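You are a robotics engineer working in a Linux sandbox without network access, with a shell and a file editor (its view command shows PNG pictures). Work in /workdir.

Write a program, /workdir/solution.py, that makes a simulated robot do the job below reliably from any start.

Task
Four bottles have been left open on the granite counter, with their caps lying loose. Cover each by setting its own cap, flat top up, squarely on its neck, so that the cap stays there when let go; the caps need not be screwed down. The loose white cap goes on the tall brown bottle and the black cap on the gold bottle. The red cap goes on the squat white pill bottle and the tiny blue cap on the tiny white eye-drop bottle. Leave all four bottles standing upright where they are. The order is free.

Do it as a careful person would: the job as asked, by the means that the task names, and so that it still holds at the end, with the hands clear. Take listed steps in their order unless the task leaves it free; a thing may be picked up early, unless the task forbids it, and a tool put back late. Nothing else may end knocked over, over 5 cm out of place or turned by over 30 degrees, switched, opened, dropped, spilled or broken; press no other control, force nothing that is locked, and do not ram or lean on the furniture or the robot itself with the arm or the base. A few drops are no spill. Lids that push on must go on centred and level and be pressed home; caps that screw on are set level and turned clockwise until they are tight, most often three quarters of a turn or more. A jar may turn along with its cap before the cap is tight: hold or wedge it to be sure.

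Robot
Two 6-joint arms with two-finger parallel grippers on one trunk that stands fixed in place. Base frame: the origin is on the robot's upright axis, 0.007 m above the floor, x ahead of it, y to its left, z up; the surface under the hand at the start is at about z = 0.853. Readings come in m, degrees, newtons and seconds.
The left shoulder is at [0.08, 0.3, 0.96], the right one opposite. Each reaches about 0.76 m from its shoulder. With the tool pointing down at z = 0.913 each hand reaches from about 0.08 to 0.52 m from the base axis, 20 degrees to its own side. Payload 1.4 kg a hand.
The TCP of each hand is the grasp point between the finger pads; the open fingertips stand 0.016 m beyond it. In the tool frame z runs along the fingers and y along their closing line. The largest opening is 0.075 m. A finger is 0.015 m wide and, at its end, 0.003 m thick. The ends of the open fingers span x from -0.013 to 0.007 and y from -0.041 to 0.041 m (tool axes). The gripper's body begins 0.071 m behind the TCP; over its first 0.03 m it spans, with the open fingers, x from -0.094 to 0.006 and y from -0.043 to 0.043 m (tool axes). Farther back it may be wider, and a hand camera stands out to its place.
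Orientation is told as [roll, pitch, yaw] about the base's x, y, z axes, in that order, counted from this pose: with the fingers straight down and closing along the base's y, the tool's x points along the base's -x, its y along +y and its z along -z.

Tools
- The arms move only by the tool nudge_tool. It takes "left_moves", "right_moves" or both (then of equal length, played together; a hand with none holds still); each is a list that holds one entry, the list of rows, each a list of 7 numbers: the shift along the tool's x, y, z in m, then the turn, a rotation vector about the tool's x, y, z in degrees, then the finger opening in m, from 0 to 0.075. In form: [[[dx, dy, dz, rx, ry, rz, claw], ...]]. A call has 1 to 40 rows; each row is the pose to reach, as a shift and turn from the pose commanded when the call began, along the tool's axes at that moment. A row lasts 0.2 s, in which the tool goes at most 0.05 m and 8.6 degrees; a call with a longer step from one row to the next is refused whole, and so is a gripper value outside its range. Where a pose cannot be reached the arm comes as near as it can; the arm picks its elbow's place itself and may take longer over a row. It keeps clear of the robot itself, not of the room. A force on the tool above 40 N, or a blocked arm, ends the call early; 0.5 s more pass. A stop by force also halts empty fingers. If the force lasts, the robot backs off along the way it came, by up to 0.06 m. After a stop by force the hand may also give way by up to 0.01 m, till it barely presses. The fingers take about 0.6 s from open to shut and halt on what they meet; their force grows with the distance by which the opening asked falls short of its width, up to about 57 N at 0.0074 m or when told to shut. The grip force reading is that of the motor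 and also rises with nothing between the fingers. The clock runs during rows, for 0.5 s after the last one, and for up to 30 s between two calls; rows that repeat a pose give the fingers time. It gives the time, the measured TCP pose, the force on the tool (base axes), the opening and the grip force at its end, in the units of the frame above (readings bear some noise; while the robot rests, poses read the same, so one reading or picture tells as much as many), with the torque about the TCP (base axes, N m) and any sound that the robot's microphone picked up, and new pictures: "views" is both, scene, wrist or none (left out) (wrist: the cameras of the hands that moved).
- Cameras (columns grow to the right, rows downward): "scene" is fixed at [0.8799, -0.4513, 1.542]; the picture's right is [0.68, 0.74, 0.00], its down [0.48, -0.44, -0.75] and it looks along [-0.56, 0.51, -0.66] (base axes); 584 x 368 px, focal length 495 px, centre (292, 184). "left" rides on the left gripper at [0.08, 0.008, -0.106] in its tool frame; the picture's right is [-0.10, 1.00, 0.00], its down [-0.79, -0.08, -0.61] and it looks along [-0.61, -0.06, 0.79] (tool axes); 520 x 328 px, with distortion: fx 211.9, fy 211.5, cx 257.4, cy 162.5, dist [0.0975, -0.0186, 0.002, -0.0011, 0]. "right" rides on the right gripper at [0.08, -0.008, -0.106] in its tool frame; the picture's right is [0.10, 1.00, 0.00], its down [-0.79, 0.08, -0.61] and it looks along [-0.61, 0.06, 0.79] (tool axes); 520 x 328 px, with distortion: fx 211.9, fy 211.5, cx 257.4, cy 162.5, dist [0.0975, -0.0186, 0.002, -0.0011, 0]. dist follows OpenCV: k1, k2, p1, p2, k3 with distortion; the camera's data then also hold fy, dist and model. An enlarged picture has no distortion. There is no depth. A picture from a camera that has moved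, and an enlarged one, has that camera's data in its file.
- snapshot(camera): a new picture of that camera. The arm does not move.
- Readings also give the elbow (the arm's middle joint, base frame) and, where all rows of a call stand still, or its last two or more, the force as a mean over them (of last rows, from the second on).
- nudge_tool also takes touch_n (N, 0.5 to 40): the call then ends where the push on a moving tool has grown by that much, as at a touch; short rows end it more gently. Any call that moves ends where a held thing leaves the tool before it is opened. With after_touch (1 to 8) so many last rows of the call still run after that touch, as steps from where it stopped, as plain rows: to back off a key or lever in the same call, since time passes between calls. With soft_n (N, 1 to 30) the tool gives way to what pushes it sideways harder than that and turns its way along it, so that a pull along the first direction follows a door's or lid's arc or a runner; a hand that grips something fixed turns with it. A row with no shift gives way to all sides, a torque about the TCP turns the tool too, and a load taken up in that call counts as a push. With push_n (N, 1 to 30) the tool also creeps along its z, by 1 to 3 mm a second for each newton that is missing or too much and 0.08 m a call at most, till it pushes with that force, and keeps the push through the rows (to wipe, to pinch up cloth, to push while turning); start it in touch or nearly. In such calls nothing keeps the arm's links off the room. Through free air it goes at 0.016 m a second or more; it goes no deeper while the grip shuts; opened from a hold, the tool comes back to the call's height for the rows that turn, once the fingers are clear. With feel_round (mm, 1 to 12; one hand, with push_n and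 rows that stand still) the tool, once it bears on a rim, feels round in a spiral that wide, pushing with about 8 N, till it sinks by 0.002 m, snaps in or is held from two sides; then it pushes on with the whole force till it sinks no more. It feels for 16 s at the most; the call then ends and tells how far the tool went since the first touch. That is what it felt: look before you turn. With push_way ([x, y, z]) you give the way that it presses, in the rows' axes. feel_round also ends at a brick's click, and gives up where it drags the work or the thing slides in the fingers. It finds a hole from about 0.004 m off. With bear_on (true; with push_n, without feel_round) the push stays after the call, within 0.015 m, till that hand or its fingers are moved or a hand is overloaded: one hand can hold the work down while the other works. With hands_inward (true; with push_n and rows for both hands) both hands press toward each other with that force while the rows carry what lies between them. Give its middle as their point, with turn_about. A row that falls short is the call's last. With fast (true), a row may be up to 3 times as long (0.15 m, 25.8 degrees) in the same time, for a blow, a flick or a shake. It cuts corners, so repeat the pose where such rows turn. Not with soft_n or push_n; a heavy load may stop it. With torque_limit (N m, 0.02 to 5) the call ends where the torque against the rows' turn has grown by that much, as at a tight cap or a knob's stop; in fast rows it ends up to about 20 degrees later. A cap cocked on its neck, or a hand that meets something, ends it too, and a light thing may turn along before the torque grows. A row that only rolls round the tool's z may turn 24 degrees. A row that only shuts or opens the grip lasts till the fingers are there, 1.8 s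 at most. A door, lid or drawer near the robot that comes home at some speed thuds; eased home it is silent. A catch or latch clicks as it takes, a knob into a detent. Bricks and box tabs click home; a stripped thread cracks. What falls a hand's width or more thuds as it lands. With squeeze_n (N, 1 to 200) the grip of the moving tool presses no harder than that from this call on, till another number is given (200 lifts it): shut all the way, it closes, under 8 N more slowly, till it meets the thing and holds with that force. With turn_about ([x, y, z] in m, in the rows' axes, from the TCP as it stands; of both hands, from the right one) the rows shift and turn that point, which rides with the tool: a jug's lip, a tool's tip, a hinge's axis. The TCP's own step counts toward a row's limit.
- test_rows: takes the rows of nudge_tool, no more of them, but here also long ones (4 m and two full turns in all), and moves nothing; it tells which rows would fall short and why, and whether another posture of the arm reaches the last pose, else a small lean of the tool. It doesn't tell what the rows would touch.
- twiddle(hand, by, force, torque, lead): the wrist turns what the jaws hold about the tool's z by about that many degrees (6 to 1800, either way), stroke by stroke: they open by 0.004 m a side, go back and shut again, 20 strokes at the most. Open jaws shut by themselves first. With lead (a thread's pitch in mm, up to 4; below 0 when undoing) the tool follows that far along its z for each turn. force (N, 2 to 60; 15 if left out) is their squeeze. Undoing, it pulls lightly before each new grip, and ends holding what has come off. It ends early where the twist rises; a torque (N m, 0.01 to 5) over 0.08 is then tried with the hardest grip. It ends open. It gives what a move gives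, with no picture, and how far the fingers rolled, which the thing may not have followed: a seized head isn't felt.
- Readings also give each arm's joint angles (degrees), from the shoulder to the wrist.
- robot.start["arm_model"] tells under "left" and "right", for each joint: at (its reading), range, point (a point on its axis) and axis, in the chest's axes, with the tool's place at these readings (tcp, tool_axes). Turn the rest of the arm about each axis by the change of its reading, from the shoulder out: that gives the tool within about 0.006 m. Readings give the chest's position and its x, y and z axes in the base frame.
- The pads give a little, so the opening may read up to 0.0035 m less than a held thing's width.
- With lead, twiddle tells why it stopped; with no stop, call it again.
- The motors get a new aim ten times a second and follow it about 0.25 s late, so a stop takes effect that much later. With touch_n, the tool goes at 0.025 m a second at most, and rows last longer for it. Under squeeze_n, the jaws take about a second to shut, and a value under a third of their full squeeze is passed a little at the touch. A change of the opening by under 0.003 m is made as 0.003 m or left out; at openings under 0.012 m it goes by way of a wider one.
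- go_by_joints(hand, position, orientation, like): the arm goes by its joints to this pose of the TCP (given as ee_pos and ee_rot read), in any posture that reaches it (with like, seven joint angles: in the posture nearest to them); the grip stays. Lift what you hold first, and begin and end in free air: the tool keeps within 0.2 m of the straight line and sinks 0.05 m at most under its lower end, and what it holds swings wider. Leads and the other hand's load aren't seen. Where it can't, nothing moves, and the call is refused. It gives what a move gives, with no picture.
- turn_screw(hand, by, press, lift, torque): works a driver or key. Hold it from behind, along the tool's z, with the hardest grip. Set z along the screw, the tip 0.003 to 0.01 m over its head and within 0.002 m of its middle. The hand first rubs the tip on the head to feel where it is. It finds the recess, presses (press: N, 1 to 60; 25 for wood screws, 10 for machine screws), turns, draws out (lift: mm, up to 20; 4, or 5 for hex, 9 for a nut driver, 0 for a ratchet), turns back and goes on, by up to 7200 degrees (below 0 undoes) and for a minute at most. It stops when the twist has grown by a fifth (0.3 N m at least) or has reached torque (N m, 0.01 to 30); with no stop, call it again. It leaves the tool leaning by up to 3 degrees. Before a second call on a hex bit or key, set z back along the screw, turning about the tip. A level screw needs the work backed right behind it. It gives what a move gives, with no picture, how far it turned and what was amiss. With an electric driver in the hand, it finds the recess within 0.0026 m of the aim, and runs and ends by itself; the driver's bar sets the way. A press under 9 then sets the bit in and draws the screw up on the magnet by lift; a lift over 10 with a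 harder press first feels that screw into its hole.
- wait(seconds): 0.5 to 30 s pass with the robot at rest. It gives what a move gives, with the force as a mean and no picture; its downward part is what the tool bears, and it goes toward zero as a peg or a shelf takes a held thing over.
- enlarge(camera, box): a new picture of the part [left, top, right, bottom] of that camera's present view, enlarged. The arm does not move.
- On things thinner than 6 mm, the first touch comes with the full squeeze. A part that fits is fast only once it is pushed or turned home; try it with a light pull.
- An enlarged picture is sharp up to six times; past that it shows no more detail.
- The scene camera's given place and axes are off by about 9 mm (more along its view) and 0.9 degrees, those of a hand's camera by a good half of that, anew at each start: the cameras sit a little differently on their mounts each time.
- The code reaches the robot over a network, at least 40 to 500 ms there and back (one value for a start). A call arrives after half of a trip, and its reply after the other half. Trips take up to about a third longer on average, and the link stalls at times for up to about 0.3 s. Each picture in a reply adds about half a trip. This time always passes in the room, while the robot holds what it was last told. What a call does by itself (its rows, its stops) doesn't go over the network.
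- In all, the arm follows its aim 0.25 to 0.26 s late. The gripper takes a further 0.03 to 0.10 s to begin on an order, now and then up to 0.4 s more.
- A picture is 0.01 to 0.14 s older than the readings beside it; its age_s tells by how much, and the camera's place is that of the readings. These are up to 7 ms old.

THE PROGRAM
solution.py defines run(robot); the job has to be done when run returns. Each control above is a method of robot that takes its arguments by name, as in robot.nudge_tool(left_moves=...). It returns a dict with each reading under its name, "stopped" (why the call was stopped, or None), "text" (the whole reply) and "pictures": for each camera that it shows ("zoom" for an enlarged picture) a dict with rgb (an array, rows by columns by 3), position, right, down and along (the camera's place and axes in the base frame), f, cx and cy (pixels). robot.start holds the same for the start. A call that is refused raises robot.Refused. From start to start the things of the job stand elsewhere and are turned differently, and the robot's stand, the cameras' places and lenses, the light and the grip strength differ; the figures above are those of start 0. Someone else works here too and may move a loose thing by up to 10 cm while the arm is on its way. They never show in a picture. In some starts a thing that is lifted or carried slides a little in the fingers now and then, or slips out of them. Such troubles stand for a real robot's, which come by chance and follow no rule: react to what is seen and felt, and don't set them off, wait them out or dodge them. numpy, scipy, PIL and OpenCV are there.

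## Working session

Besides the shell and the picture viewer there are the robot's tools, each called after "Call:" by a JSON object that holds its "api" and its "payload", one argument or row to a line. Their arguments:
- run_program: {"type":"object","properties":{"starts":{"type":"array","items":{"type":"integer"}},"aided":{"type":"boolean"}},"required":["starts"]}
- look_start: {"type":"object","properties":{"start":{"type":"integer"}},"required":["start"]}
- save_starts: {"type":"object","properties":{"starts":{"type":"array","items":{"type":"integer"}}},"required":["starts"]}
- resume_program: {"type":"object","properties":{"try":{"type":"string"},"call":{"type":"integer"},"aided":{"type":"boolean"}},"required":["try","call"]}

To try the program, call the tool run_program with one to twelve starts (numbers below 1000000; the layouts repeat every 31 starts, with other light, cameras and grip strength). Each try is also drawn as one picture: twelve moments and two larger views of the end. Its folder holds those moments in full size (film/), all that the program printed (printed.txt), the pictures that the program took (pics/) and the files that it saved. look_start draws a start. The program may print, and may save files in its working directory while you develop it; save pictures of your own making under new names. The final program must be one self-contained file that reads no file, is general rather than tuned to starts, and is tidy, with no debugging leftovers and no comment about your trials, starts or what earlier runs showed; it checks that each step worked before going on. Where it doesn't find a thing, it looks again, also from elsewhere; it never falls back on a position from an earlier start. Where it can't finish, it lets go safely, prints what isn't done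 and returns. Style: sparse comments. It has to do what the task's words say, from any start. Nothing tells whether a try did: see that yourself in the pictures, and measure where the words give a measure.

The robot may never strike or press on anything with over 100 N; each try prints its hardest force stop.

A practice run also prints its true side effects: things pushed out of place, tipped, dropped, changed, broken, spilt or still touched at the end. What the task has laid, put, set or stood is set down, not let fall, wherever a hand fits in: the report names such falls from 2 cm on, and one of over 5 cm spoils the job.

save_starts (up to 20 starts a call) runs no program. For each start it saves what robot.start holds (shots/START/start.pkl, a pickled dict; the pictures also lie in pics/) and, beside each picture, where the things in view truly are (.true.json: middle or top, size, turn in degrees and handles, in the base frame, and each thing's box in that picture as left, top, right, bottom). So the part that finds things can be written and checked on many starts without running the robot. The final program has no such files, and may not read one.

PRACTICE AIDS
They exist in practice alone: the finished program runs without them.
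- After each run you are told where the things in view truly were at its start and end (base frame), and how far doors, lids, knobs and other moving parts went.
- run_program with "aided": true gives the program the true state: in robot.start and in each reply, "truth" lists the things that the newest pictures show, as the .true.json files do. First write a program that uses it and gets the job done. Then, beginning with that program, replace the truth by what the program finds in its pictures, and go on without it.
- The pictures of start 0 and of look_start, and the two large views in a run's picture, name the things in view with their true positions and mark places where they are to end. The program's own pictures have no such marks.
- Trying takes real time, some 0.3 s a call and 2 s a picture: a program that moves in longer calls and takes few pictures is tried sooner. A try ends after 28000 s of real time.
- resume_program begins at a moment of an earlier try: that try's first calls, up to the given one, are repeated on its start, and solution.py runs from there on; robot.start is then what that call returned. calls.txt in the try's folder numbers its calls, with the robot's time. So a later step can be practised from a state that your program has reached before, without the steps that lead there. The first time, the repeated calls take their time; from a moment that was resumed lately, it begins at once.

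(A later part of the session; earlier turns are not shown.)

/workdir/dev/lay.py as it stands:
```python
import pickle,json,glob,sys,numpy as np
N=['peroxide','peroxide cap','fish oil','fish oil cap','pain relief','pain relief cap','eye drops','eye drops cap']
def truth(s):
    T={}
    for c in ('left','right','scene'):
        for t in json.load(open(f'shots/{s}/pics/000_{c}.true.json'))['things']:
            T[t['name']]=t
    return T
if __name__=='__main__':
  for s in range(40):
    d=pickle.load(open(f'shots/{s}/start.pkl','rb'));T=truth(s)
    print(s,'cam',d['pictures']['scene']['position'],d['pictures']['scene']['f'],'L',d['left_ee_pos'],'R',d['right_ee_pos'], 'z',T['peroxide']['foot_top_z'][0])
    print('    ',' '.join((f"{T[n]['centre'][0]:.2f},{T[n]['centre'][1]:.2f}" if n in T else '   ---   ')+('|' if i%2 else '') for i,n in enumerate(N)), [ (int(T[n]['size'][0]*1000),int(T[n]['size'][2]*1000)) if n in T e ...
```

View /workdir/dev/m0.png

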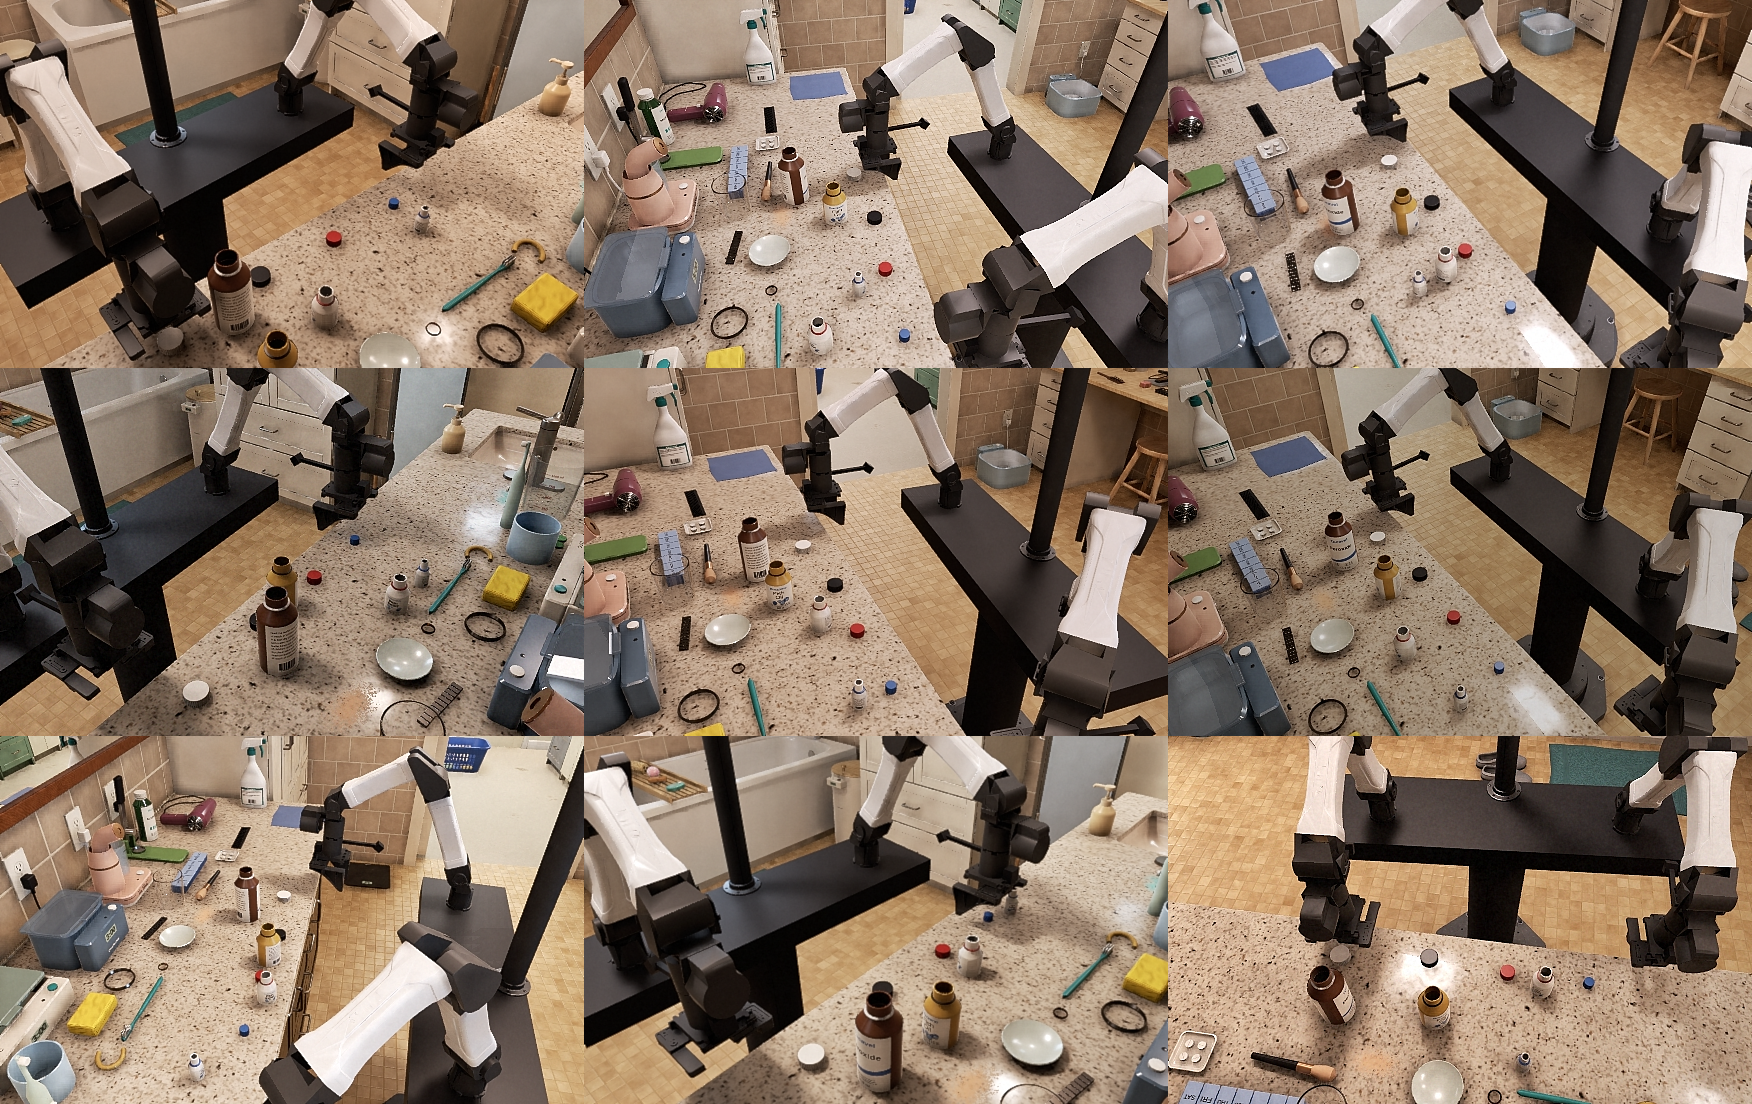

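View /workdir/dev/m1.png

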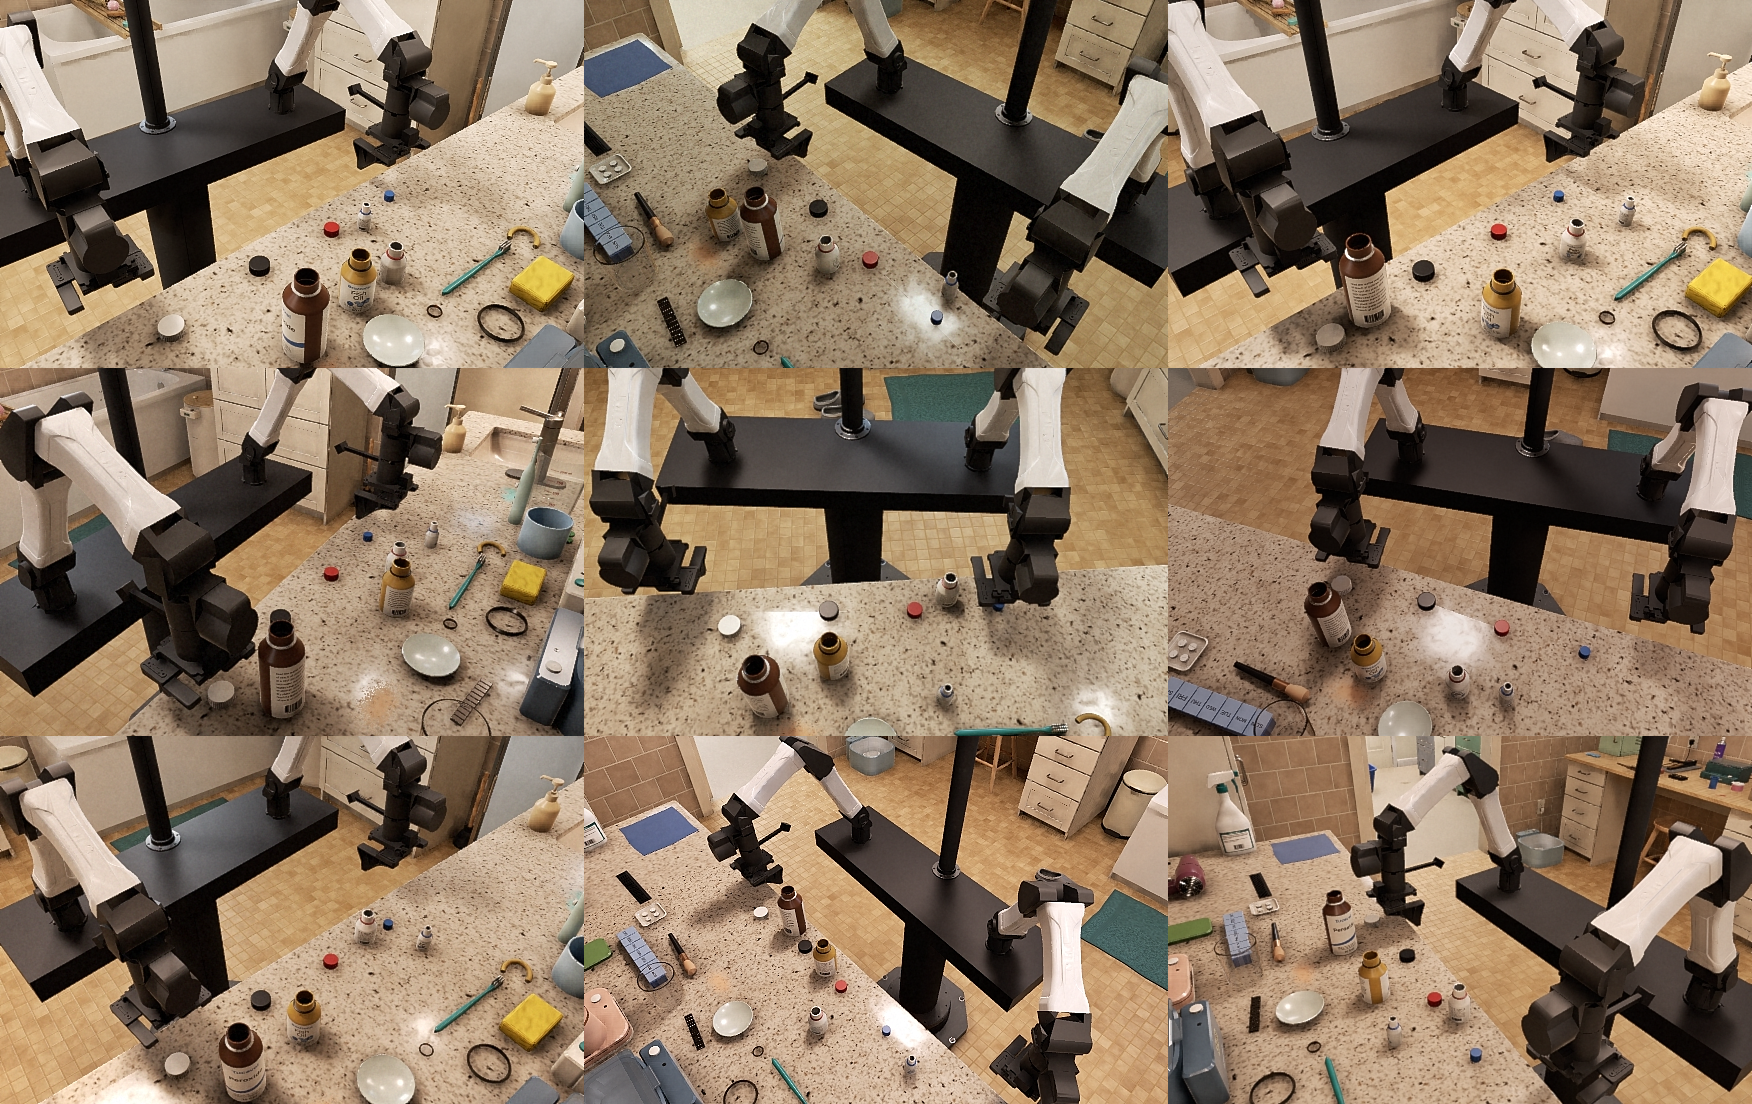

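View /workdir/dev/m3.png

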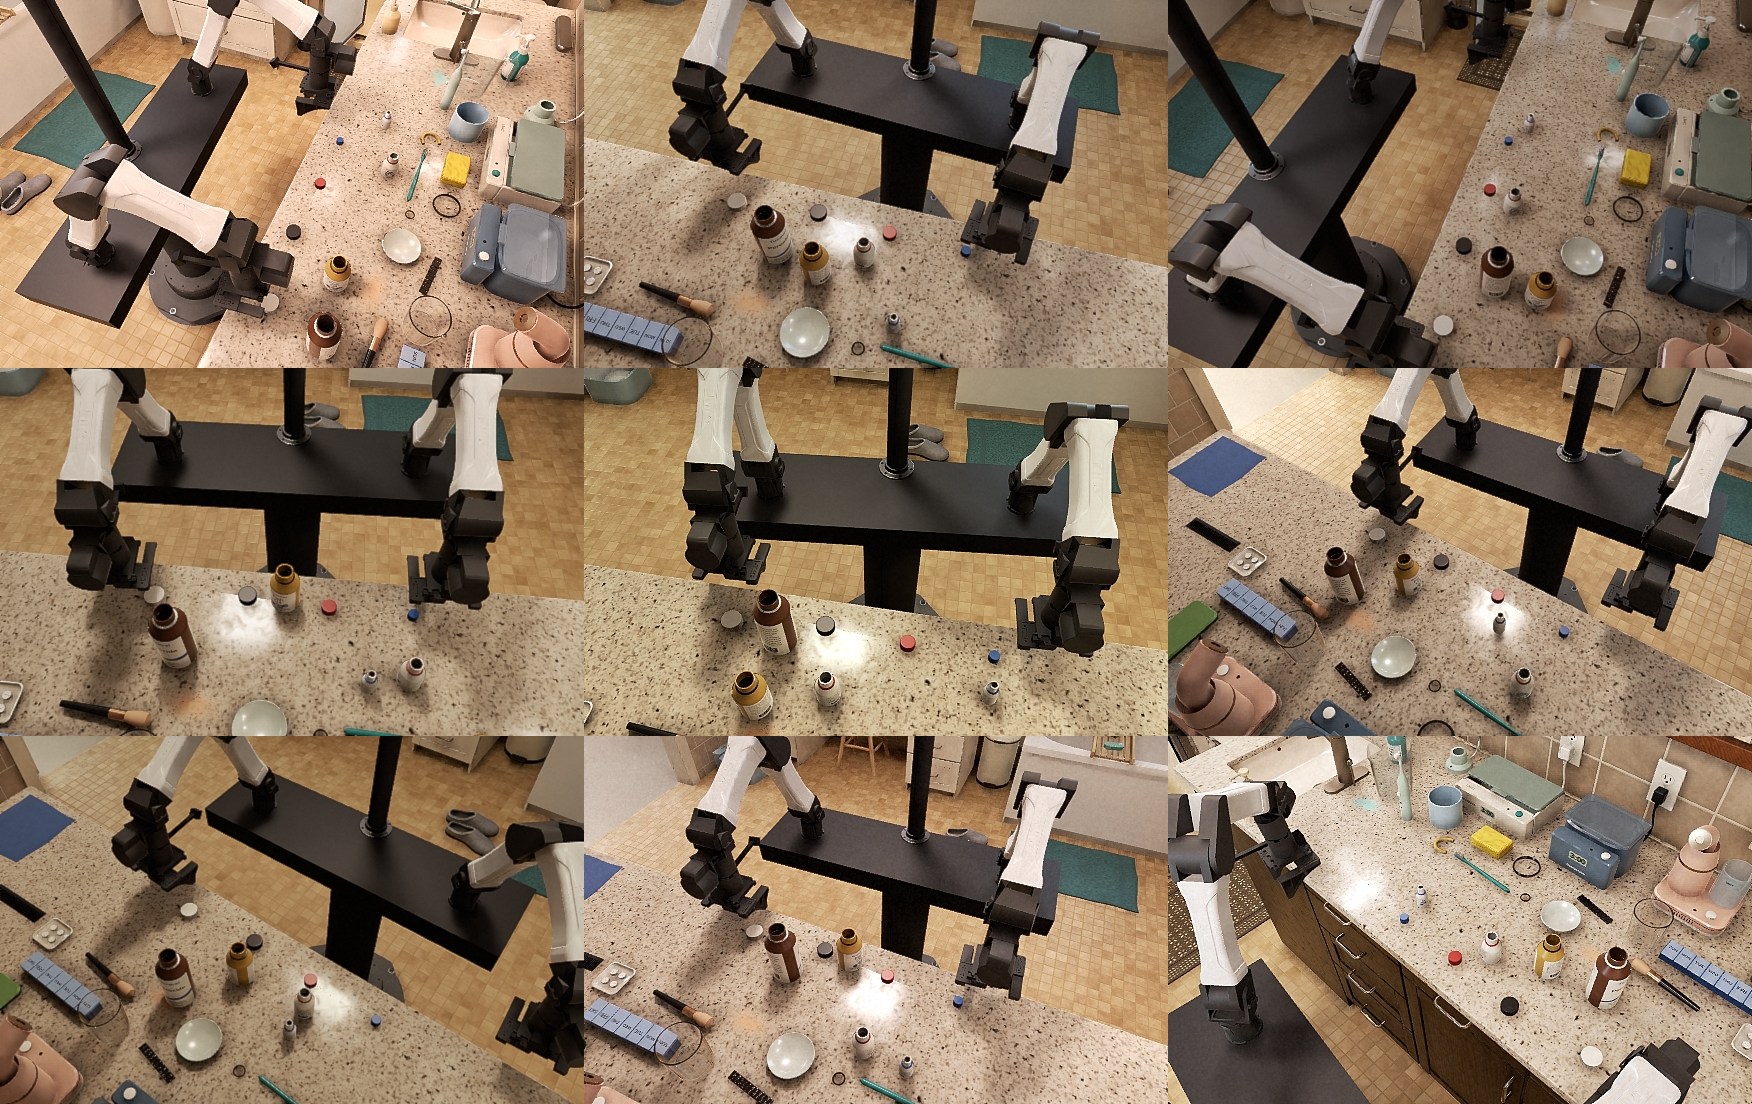

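```bash
cd /workdir && cat > dev/reach.py <<'E'
import numpy as np,pickle,sys
sys.path.insert(0,'dev')
from lay import *
def mintilt(p,side,margin=0.505):
    r=np.hypot(p[0]-.06,p[1]-.3*side)-.02; z=p[2]-.96
    for t in range(0,90):
        th=np.radians(t)
        wr=r-.2404*np.sin(th)+.0435*np.cos(th); wz=z+.2404*np.cos(th)+.0435*np.sin(th)
        d=np.hypot(wr,wz)
        if d>margin: continue
        a=np.degrees(np.arctan2(wr,wz)); 
        b=np.degrees(np.arccos((.2522**2+d*d-.264**2)/(2*.2522*d)))
        fore=a+b  # from vertical
        q5=180-t-(fore+13.76)
        if q5<85: return t
for s in range(31):
    T=truth(s); out=[]
    for n in N:
        p=np.array(T[n]['centre']); p[2]=T[n]['foot_top_z'][1]+.025
        out.append(f"{mintilt(p,1)}/{mintilt(p,-1)}")
    print(s,' '.join(f'{o:>9}' for o in out), T['peroxide cap']['yaw'])
E
python3 dev/reach.py
cat > solution.py <<'E'
import numpy as np, pickle, os, sys, time
def proj(pic,p):
    d=np.array(p)-pic['position']
    return np.array([pic['cx']+pic['f']*(d@pic['right'])/(d@pic['along']),pic['cy']+pic['f']*(d@pic['down'])/(d@pic['along'])])
def run(robot):
    print(os.getcwd(), os.listdir('.'), os.path.exists('/workdir/dev'), os.cpu_count())
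    print([m for m in dir(robot) if not m.startswith('_')])
    s=robot.start
    print(s.keys()); print(s['truth'])
    rows=[[0,0,-0.02*i,0,0,0,0.075] for i in range(1,11)]
    r=robot.nudge_tool(left_moves=[rows],right_moves=[rows],views='both')
    print(r['text']); print(r.keys())
    T={t['name']:t for t in (r['truth']['things'] if isinstance(r['truth'],dict) else r['truth'])}
    pic=r['pictures']['scene']
    out=[]
    for n in ['peroxide','peroxide cap','fish oil','fish oil cap','pain relief','pain relief cap','eye drops','eye drops cap']:
        p=np.array(T[n]['centre']); p[2]=T[n]['foot_top_z'][1]-0.01
        u=proj(pic,p)
        l=int(np.clip(u[0]-48,0,584-96)); t=int(np.clip(u[1]-30,0,368-60))
        z=robot.enlarge(camera='scene',box=[l,t,l+96,t+60])
        print(z['text']); print({k:(v.shape if k=='rgb' else v) for k,v in z['pictures']['zoom'].items()})
    for box in ([200,100,260,160],[200,100,230,190],[0,0,520,328],[100.5,50.2,300.7,200.1]):
        z=robot.enlarge(camera='left',box=box)
        print(z.keys()); print(z['text']); print({k:(v.shape if k=='rgb' else v) for k,v in z['pictures']['zoom'].items()})
E
```

```text
0     56/14      60/0     78/30      25/0     48/28      6/19     17/60      0/47 -5.0
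1   None/51      81/0     68/33      39/6   50/None     21/28     35/48     10/55 -5.0
2     69/52      47/0     34/33      15/6     14/50      0/32     26/62      0/63 0.0
3     57/34      56/0     25/26      24/7     46/71      6/32   42/None      0/62 -2.0
4     76/52      52/7     48/50     18/17     23/48      0/39   10/None      0/70 6.0
5     86/46      57/7     47/41     25/16     39/72      7/39   27/None      0/70 2.0
6     66/48     60/13     24/40     26/20      5/50      7/41   16/None      0/72 5.0
7     67/40      49/2     49/46     16/12     17/50      0/35    0/None      0/66 5.0
8   None/33      76/0     58/33      34/0     19/38     15/20     52/63      1/46 -4.0
9     77/56      64/6     53/59     27/12     43/68      8/33     13/50      0/62 3.0
10     71/40      77/0   None/35      35/0     39/31     17/22      0/40      5/48 -5.0
11     62/12      68/0     60/38      30/0     33/53     10/19     28/86      0/46 -3.0
12     80/26      65/0     42/49      27/0     24/52      5/18     21/86      0/44 0.0
13     72/50      51/3     43/42     17/12      0/46      0/35     34/80      0/64 6.0
14   None/34      82/0   None/41      38/1     58/49     20/24     48/58      9/51 -6.0
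15   None/36    None/0     64/35      41/4     19/44     23/25     34/74     12/51 -6.0
16     40/19      50/3     15/34     17/13     24/68      0/37    3/None      0/68 4.0
17   None/35    None/0     58/39      42/1     19/32     23/22     44/53     11/48 -6.0
18   None/39      75/5     55/55     36/12     46/64     19/34     32/65      9/62 -3.0
19     61/16      77/2     76/47      37/9     32/56     20/31   60/None     10/59 -4.0
20     73/48      53/9     25/42     21/18   33/None      3/41   26/None      0/75 4.0
21   None/55      55/9     41/57     22/19     39/79      5/41      4/61      0/74 4.0
22   None/43    None/6     57/36      39/6     39/55     16/24      0/63      0/46 4.0
23     68/49      44/3     42/51     12/15     17/54      0/39   29/None      0/71 6.0
24   None/43      75/3     34/24     35/10     54/54     18/31      6/44      7/59 -2.0
25     58/46      46/0     35/52     13/12     27/66      0/36   32/None      0/68 4.0
26     72/48      57/4     40/55     24/15     24/80      8/39      0/81      0/72 0.0
27   None/40      73/0     85/35      35/4     51/86     19/28   37/None     10/56 -7.0
28     65/41      65/3     51/46      27/8     29/41      6/29     43/82      0/55 5.0
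29     57/40      54/3     72/53     21/14     26/49      4/37    9/None      0/70 1.0
30     71/36      53/0     20/24      20/4   29/None      2/30     33/73      0/60 -2.0
```

Call:
{"api": "run_program", "payload": {
  "starts": [0],
  "aided": true
}}

```text
start 0: the program ran to its end; ended at 10 s after 13 calls; force stops 0; side effects: none; picture: runs/003_start0/film.png
truly, at the start (base frame, m): eye drops cap middle [0.472, 0.205, 0.861], turned -5.0 degrees; eye drops middle [0.549, 0.191, 0.882], turned -177.0 degrees; pain relief cap middle [0.457, 0.046, 0.861], turned -5.0 degrees; pain relief middle [0.564, -0.089, 0.889], turned -41.0 degrees; fish oil cap middle [0.432, -0.113, 0.861], turned -5.0 degrees; fish oil middle [0.591, -0.211, 0.904], turned -37.0 degrees; peroxide cap middle [0.435, -0.294, 0.861], turned -5.0 degrees; peroxide middle [0.465, -0.194, 0.927], turned -108.0 degrees; third oak chest top drawer middle [0.611, -0.416, 0.744], slid to 0.0 (shut 0.0, open 0.42); calcium tablet middle [0.633, -0.511, 0.86], turned 75.0 degrees; night guard middle [0.717, 0.293, 0.858], turned 15.0 degrees; toothbrush middle [0.698, 0.153, 0.863], turned 83.0 degrees; first oak chest top drawer middle [0.687, 0.39, 0.744], slid to 0.0 (shut 0.0, open 0.42); calcium tablet middle [0.631, -0.535, 0.86], turned -5.0 degrees; pill dish middle [0.644, -0.524, 0.858], turned -5.0 degrees; calcium tablet middle [0.657, -0.514, 0.86], turned 115.0 degrees
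truly, at the end (base frame, m): eye drops cap middle [0.472, 0.205, 0.861], turned -5.0 degrees; eye drops middle [0.549, 0.191, 0.882], turned -177.0 degrees; pain relief cap middle [0.457, 0.046, 0.861], turned -5.0 degrees; pain relief middle [0.564, -0.089, 0.889], turned -41.0 degrees; fish oil cap middle [0.432, -0.113, 0.861], turned -5.0 degrees; fish oil middle [0.591, -0.211, 0.904], turned -37.0 degrees; peroxide cap middle [0.435, -0.294, 0.861], turned -5.0 degrees; peroxide middle [0.465, -0.194, 0.927], turned -108.0 degrees; makeup brush middle [0.662, -0.335, 0.864], turned 80.0 degrees; night guard middle [0.717, 0.293, 0.858], turned 15.0 degrees; third oak chest top drawer middle [0.611, -0.416, 0.744], slid to 0.0 (shut 0.0, open 0.42); calcium tablet middle [0.631, -0.535, 0.86], turned -5.0 degrees; toothbrush middle [0.698, 0.153, 0.863], turned 83.0 degrees; pill dish middle [0.644, -0.524, 0.858], turned -5.0 degrees; blue monday lid middle [0.739, -0.343, 0.879], turned to -0.0 degrees (shut 0.0, open 115.0); blue sunday lid middle [0.741, -0.314, 0.879], turned to -0.0 degrees (shut 0.0, open 115.0)
truly, parts that move: third oak chest top drawer slides from 0 (shut) to 420 (open) mm: 0 at the start, 0 to 0 on the way, 0 at the end; first oak chest top drawer slides from 0 (shut) to 420 (open) mm: 0 at the start, 0 to 0 on the way, 0 at the end; blue monday lid turns from 0 (shut) to 115 (open) degrees: -0 at the start, -0 to -0 on the way, -0 at the end; blue sunday lid turns from 0 (shut) to 115 (open) degrees: -0 at the start, -0 to -0 on the way, -0 at the end
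; it has an f, cx and cy of its own
{'position': array([ 0.8799, -0.4513,  1.542 ]), 'right': array([0.6774, 0.7357, 0.    ]), 'down': array([ 0.4829, -0.4447, -0.7544]), 'along': array([-0.555 ,  0.511 , -0.6565]), 'f': 3010.4, 'cx': 42.6, 'cy': -101.9, 'age_s': 0.085, 'rgb': (368, 584, 3)}
6.08 times; it has an f, cx and cy of its own
{'position': array([ 0.8799, -0.4513,  1.542 ]), 'right': array([0.6774, 0.7357, 0.    ]), 'down': array([ 0.4829, -0.4447, -0.7544]), 'along': array([-0.555 ,  0.511 , -0.6565]), 'f': 3010.4, 'cx': -504.9, 'cy': 62.3, 'age_s': 0.08, 'rgb': (368, 584, 3)}
6.08 times; it has an f, cx and cy of its own
{'position': array([ 0.8799, -0.4513,  1.542 ]), 'right': array([0.6774, 0.7357, 0.    ]), 'down': array([ 0.4829, -0.4447, -0.7544]), 'along': array([-0.555 ,  0.511 , -0.6565]), 'f': 3010.4, 'cx': -322.4, 'cy': 111.0, 'age_s': 0.087, 'rgb': (368, 584, 3)}
dict_keys(['stopped', 'text', '5.48 times; it has an f, cx and cy of its own', 'truth', 'pictures'])
5.48 times; it has an f, cx and cy of its own
{'position': array([0.3164, 0.3089, 1.1172]), 'right': array([0.0997, 0.995 , 0.0092]), 'down': array([ 0.7839, -0.0842,  0.615 ]), 'along': array([ 0.6127, -0.0541, -0.7884]), 'f': 1161.5, 'cx': 408.8, 'cy': 341.0, 'age_s': 0.046, 'rgb': (327, 520, 3)}
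dict_keys(['stopped', 'text', '3.66 times; it has an f, cx and cy of its own', 'truth', 'pictures'])
3.66 times; it has an f, cx and cy of its own
{'position': array([0.3164, 0.3089, 1.1172]), 'right': array([0.0997, 0.995 , 0.0092]), 'down': array([ 0.7839, -0.0842,  0.615 ]), 'along': array([ 0.6127, -0.0541, -0.7884]), 'f': 775.0, 'cx': 413.7, 'cy': 226.9, 'age_s': 0.037, 'rgb': (327, 520, 3)}
dict_keys(['stopped', 'text', '1.04 times; it has an f, cx and cy of its own', 'truth', 'pictures'])
1.04 times; it has an f, cx and cy of its own
{'position': array([0.3164, 0.3089, 1.1172]), 'right': array([0.0997, 0.995 , 0.0092]), 'down': array([ 0.7839, -0.0842,  0.615 ]), 'along': array([ 0.6127, -0.0541, -0.7884]), 'f': 221.2, 'cx': 256.9, 'cy': 162.8, 'age_s': 0.028, 'rgb': (327, 520, 3)}
dict_keys(['stopped', 'text', '2.23 times; it has an f, cx and cy of its own', 'truth', 'pictures'])
2.23 times; it has an f, cx and cy of its own
{'position': array([0.3164, 0.3089, 1.1172]), 'right': array([0.0997, 0.995 , 0.0092]), 'down': array([ 0.7839, -0.0842,  0.615 ]), 'along': array([ 0.6127, -0.0541, -0.7884]), 'f': 471.5, 'cx': 378.6, 'cy': 244.2, 'age_s': 0.053, 'rgb': (327, 520, 3)}
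```

```bash
cd /workdir/runs/003_start0 && ls -R . | tr '\n' ' ' && cut -c1-600 printed.txt | head -32 && cat calls.txt | cut -c1-200 | head -5; python3 -c "
from PIL import Image
import glob
f=sorted(glob.glob('pics/*zoom*.png'))
print(f)
im=Image.new('RGB',(584*3,368*3))
for i,n in enumerate(f[:8]+f[10:11]): im.paste(Image.open(n),(584*(i%3),368*(i//3)))
im.save('/workdir/dev/a.png')
"
```

```text
.: calls.txt film film.png pics printed.txt solution.py  ./film: 00_0s.png 01_0s.png 02_2s.png 03_2s.png 04_2s.png 05_2s.png 06_7s.png 07_7s.png 08_7s.png 09_7s.png 10_10s.png 11_10s.png  ./pics: 000_left.json 000_left.png 000_right.json 000_right.png 000_scene.json 000_scene.png 001_left.json 001_left.png 001_right.json 001_right.png 001_scene.json 001_scene.png 002_zoom.json 002_zoom.png 003_zoom.json 003_zoom.png 004_zoom.json 004_zoom.png 005_zoom.json 005_zoom.png 006_zoom.json 006_zoom.png 007_zoom.json 007_zoom.png 008_zoom.json 008_zoom.png 009_zoom.json 009_zoom.png 011_zoom.json 011_zoom.png 012_zoom.json 012_zoom.png 013_zoom.json 013_zoom.png 014_zoom.json 014_zoom.png /workdir/runs/003_start0 ['.link', 'solution.py', 'printed.txt', 'pics'] True 2
['Refused', 'start']
dict_keys(['stopped', 'text', 'clock', 'left_ee_pos', 'left_ee_rot', 'left_force', 'left_ft_torque', 'left_width', 'left_finger_force', 'left_joint angles', 'left_elbow', 'right_ee_pos', 'right_ee_rot', 'right_force', 'right_ft_torque', 'right_width', 'right_finger_force', 'right_joint angles', 'right_elbow', 'chest position', 'chest axes', 'truth', 'pictures', 'arm_model'])
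[{'name': 'eye drops cap', 'centre': [0.472, 0.205, 0.861], 'size': [0.02, 0.02, 0.016], 'yaw': -5.0, 'tilt': 0, 'foot_top_z': [0.853, 0.869]}, {'name': 'eye drops', 'centre': [0.549, 0.191, 0.882], 'size': [0.026, 0.026, 0.058], 'yaw': -177.0, 'tilt': 0, 'foot_top_z': [0.853, 0.911]}, {'name': 'pain relief cap', 'centre': [0.457, 0.046, 0.861], 'size': [0.029, 0.029, 0.016], 'yaw': -5.0, 'tilt': 0, 'foot_top_z': [0.853, 0.869]}, {'name': 'pain relief', 'centre': [0.564, -0.089, 0.889], 'size': [0.042, 0.042, 0.073], 'yaw': -41.0, 'tilt': 0, 'foot_top_z': [0.853, 0.926]}, {'name': 'fish oil ca
clock: 2.2
left_ee_pos: [0.3956, 0.3029, 1.0103]
left_ee_rot: [0.5, -0.3, -0.1]
left_force: [-3.9, 0.2, -2.9]
left_ft_torque: [0.0, -0.06, -0.04]
left_width: 0.075
left_finger_force: 0.1
left_joint angles: [-0.2, 25.0, 0.0, 66.9, 87.8, 90.5, -0.3]
left_elbow: [0.1921, 0.3, 1.1991]
left hand out of reach, approached as far as the arm can: row 7 (row 7: joint 4 at its end (1 is at the shoulder); short by 0.016 m and 0.0 degrees)
right_ee_pos: [0.3934, -0.3012, 1.0062]
right_ee_rot: [0.5, 0.8, 0.0]
right_force: [-2.8, 0.1, -2.5]
right_ft_torque: [0.0, -0.04, -0.02]
right_width: 0.075
right_finger_force: 0.1
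right_joint angles: [-0.4, 25.4, 0.0, 67.6, 87.9, 89.5, -0.4]
right_elbow: [0.193, -0.301, 1.1991]
right hand out of reach, approached as far as the arm can: row 7 (row 7: joint 4 at its end (1 is at the shoulder); short by 0.018 m and 0.0 degrees)
left joints allow a turn about the tool's z of: [120.0, -120.0]
right joints allow a turn about the tool's z of: [120.0, -120.0]
chest position: [0.0001, -0.0, 0.96]
chest axes: [[1.0, 0.0, 0.0], [0.0, 1.0, 0.0], [0.0, 0.0, 1.0]]
dict_keys(['stopped', 'text', 'clock', 'left_ee_pos', 'left_ee_rot', 'left_force', 'left_ft_torque', 'left_width', 'left_finger_force', 'left_joint angles', 'left_elbow', 'left hand out of reach, approached as far as the arm can', 'right_ee_pos', 'right_ee_rot', 'right_force', 'right_ft_torque', 'right_width', 'right_finger_force', 'right_joint angles', 'right_elbow', 'right hand out of reach, approached as far as the arm can', "left joints allow a turn about the tool's z of", "right joints allow a turn about the tool's z of", 'chest position', 'chest axes', 'truth', 'pictures'])
6.08 times; it has an f, cx and cy of its own
{'position': array([ 0.8799, -0.4513,  1.542 ]), 'right': array([0.6774, 0.7357, 0.    ]), 'down': array([ 0.4829, -0.4447, -0.7544]), 'along': array([-0.555 ,  0.511 , -0.6565]), 'f': 3010.4, 'cx': 675.2, 'cy': -235.8, 'age_s': 0.08, 'rgb': (368, 584, 3)}
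6.08 times; it has an f, cx and cy of its own
{'position': array([ 0.8799, -0.4513,  1.542 ]), 'right': array([0.6774, 0.7357, 0.    ]), 'down': array([ 0.4829, -0.4447, -0.7544]), 'along': array([-0.555 ,  0.511 , -0.6565]), 'f': 3010.4, 'cx': 1015.9, 'cy': -710.2, 'age_s': 0.095, 'rgb': (368, 584, 3)}
1 2.2 s nudge_tool
2 3.1 s enlarge
3 3.6 s enlarge
4 4.2 s enlarge
5 4.8 s enlarge
['pics/002_zoom.png', 'pics/003_zoom.png', 'pics/004_zoom.png', 'pics/005_zoom.png', 'pics/006_zoom.png', 'pics/007_zoom.png', 'pics/008_zoom.png', 'pics/009_zoom.png', 'pics/011_zoom.png', 'pics/012_zoom.png', 'pics/013_zoom.png', 'pics/014_zoom.png']
```

View /workdir/dev/a.png

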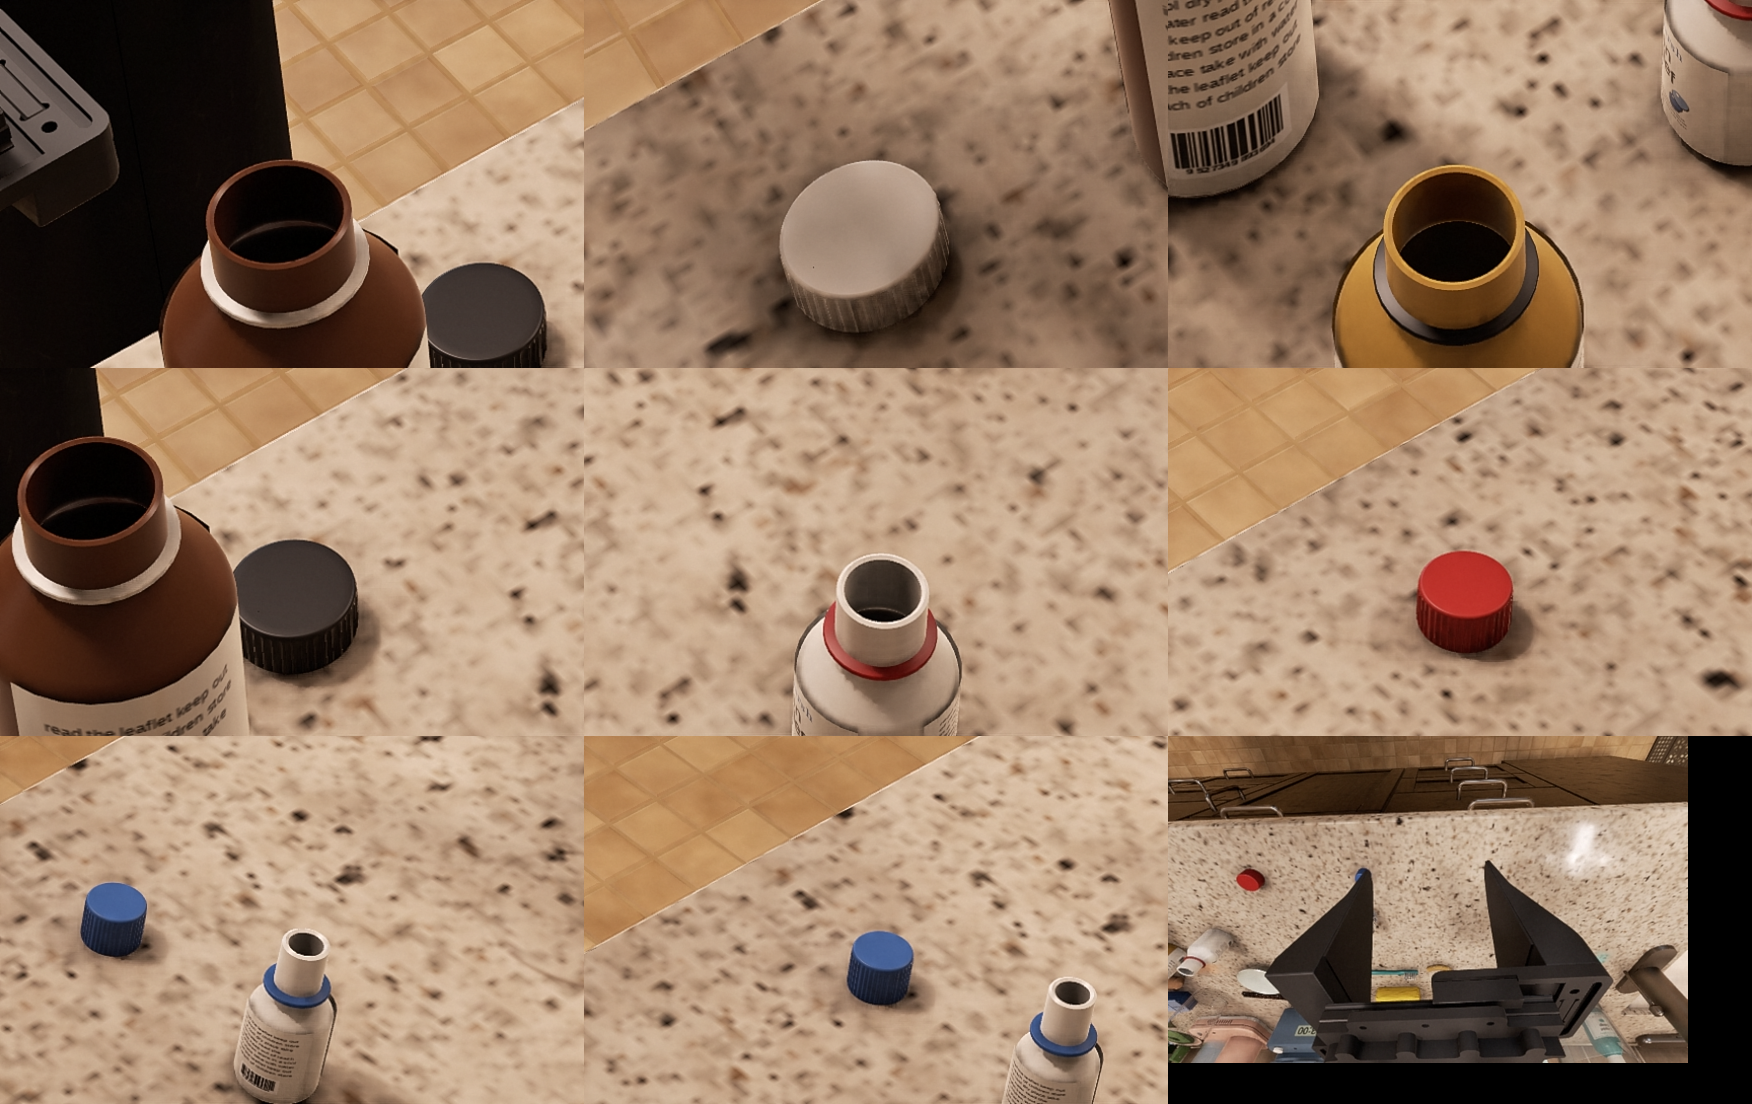

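```bash
cd /workdir && cat > dev/base.py <<'E'
import numpy as np, pickle
from scipy.spatial.transform import Rotation as Rot
FLIP=np.diag([-1.,1,-1])
def tool_R(tilt,az,roll=0): return Rot.from_euler('xyz',[roll,-tilt,az],degrees=True).as_matrix()@FLIP
def pose(r,h): return np.array(r[h+'_ee_pos']),Rot.from_euler('xyz',r[h+'_ee_rot'],degrees=True).as_matrix()@FLIP
def proj(pic,p):
    d=np.array(p)-pic['position']
    return np.stack([pic['cx']+pic['f']*(d@pic['right'])/(d@pic['along']),pic['cy']+pic['f']*(d@pic['down'])/(d@pic['along'])],-1)
class A:
    def __init__(s,robot,h):
        s.rb=robot;s.h=h;s.r=robot.start;s.p,s.R=pose(s.r,h);s.w=.075
    def path(s,wps,w=None,step=.03,**k):
        if w is not None: s.w=w
        rows=[];p,R=s.p,s.R
        for q,Q in wps:
            q=np.array(q,float);rv=Rot.from_matrix(R.T@Q).as_rotvec()
            n=int(max(np.linalg.norm(q-p)/step,np.degrees(np.linalg.norm(rv))/6)+1)
            for i in range(1,n+1):
                pp=p+(q-p)*i/n;RR=R@Rot.from_rotvec(rv*i/n).as_matrix()
                rows.append([*map(float,s.R.T@(pp-s.p)),*map(float,Rot.from_matrix(s.R.T@RR).as_rotvec(degrees=True)),s.w])
            p,R=q,Q
        s.r=s.rb.nudge_tool(**{s.h+'_moves':[rows]},**k);s.p,s.R=p,R
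        for l in s.r['text'].split('\n'):
            if 'reach' in l or 'stop' in l or 'sound' in l: print(l)
        return s.r
    def go(s,p,R=None,**k): return s.path([(p,s.R if R is None else R)],**k)
    def err(s):
        p,R=pose(s.r,s.h)
        return np.round((p-s.p)*1000,1),np.round(Rot.from_matrix(R@s.R.T).as_rotvec(degrees=True),2)
def zoom(robot,cam,u,z):
    W,H=(584,368) if cam=='scene' else (520,328)
    w,h=W/z,H/z
    l=float(np.clip(u[0]-w/2,0,W-w));t=float(np.clip(u[1]-h/2,0,H-h))
    return robot.enlarge(camera=cam,box=[l,t,l+w,t+h])
E
cat > solution.py <<'E'
import sys; sys.path.insert(0,'/workdir/dev')
from base import *
def run(robot):
    f=open('log.txt','w'); log=[]
    L=A(robot,'left');Rr=A(robot,'right'); sc=robot.start['pictures']['scene']
    L.go(L.p+[0,0,.1]);Rr.go(Rr.p+[-.05,-.03,.12]);Rr.go([.40,-.38,1.12],tool_R(30,0))
    def rec(tag,pic=True):
        z=zoom(robot,'left',[257,135],3.5) if pic else None
        log.append((tag,L.p.copy(),L.R.copy(),{k:v for k,v in L.r.items() if k!='pictures'},z))
        print(tag,*L.err(),np.round(np.array(L.r['left_ee_pos'])*1000,1),L.r['left_joint angles'],file=f)
    P=np.array([.549,.191,.955]);R=tool_R(45,-12)
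    L.go(P+[0,0,.05],R,views='both');rec('above')
    zoom(robot,'scene',proj(sc,P+[-.08,0,.1]),2.5)
    L.go(P,R,views='wrist');rec('at')
    for ax in range(3):
        for d in [2,4,6,8,10,12,10,8,6,4,2,0,-2,-4,-6,-8,-10,-12,0]:
            L.go(P+np.eye(3)[ax]*d/1000);rec(f'ax{ax} {d}',pic=d%4==0)
    pickle.dump(log,open('log.pkl','wb'))
    L.go([.5,.2,1.1],tool_R(45,0),w=.075)
    Rr.go([.36,-.1,1.14],tool_R(70,75),views='both')
    zoom(robot,'right',[260,110],1.5)
    L.go(L.p,w=0.02); L.go(L.p,views='wrist')
    zoom(robot,'right',[260,110],1.5)
E
```

```text
(no output)
```

Call:
{"api": "run_program", "payload": {
  "starts": [0],
  "aided": true
}}

```text
start 0: the program ran to its end; ended at 104 s after 101 calls; force stops 0; side effects: none; picture: runs/004_start0/film.png
truly, at the start (base frame, m): eye drops cap middle [0.472, 0.205, 0.861], turned -5.0 degrees; eye drops middle [0.549, 0.191, 0.882], turned -177.0 degrees; pain relief cap middle [0.457, 0.046, 0.861], turned -5.0 degrees; pain relief middle [0.564, -0.089, 0.889], turned -41.0 degrees; fish oil cap middle [0.432, -0.113, 0.861], turned -5.0 degrees; fish oil middle [0.591, -0.211, 0.904], turned -37.0 degrees; peroxide cap middle [0.435, -0.294, 0.861], turned -5.0 degrees; peroxide middle [0.465, -0.194, 0.927], turned -108.0 degrees; third oak chest top drawer middle [0.611, -0.416, 0.744], slid to 0.0 (shut 0.0, open 0.42); calcium tablet middle [0.633, -0.511, 0.86], turned 75.0 degrees; night guard middle [0.717, 0.293, 0.858], turned 15.0 degrees; toothbrush middle [0.698, 0.153, 0.863], turned 83.0 degrees; first oak chest top drawer middle [0.687, 0.39, 0.744], slid to 0.0 (shut 0.0, open 0.42); calcium tablet middle [0.631, -0.535, 0.86], turned -5.0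 degrees; pill dish middle [0.644, -0.524, 0.858], turned -5.0 degrees; calcium tablet middle [0.657, -0.514, 0.86], turned 115.0 degrees
truly, at the end (base frame, m): eye drops cap middle [0.472, 0.205, 0.861], turned -5.0 degrees; eye drops middle [0.549, 0.191, 0.882], turned -177.0 degrees; pain relief cap middle [0.457, 0.046, 0.861], turned -5.0 degrees; pain relief middle [0.564, -0.089, 0.889], turned -41.0 degrees; fish oil cap middle [0.432, -0.113, 0.861], turned -5.0 degrees; fish oil middle [0.591, -0.211, 0.904], turned -37.0 degrees; peroxide cap middle [0.435, -0.294, 0.861], turned -5.0 degrees; peroxide middle [0.465, -0.194, 0.927], turned -108.0 degrees; toothbrush middle [0.698, 0.153, 0.863], turned 83.0 degrees; night guard middle [0.717, 0.293, 0.858], turned 15.0 degrees; gold ring middle [0.696, 0.023, 0.856], turned -5.0 degrees; toothbrush button middle [0.727, 0.442, 0.943], slid to -0.0 (shut 0.0, open 0.003); yellow sponge middle [0.791, 0.19, 0.868]; electric toothbrush middle [0.745, 0.44, 0.956], turned -95.0 degrees; silver bangle middle [0.781, 0.075, 0.858], turned -5.0 degrees; soaking cup middle [0.807, 0.354, 0.89], turned -5.0 degrees
truly, parts that move: third oak chest top drawer slides from 0 (shut) to 420 (open) mm: 0 at the start, 0 to 0 on the way, 0 at the end; first oak chest top drawer slides from 0 (shut) to 420 (open) mm: 0 at the start, 0 to 0 on the way, 0 at the end; toothbrush button slides from 0 (shut) to 3 (open) mm: -0 at the start, -0 to -0 on the way, -0 at the end; second oak cupboard drawer slides from 0 (shut) to 420 (open) mm: 0 at the start, 0 to 0 on the way, 0 at the end
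```

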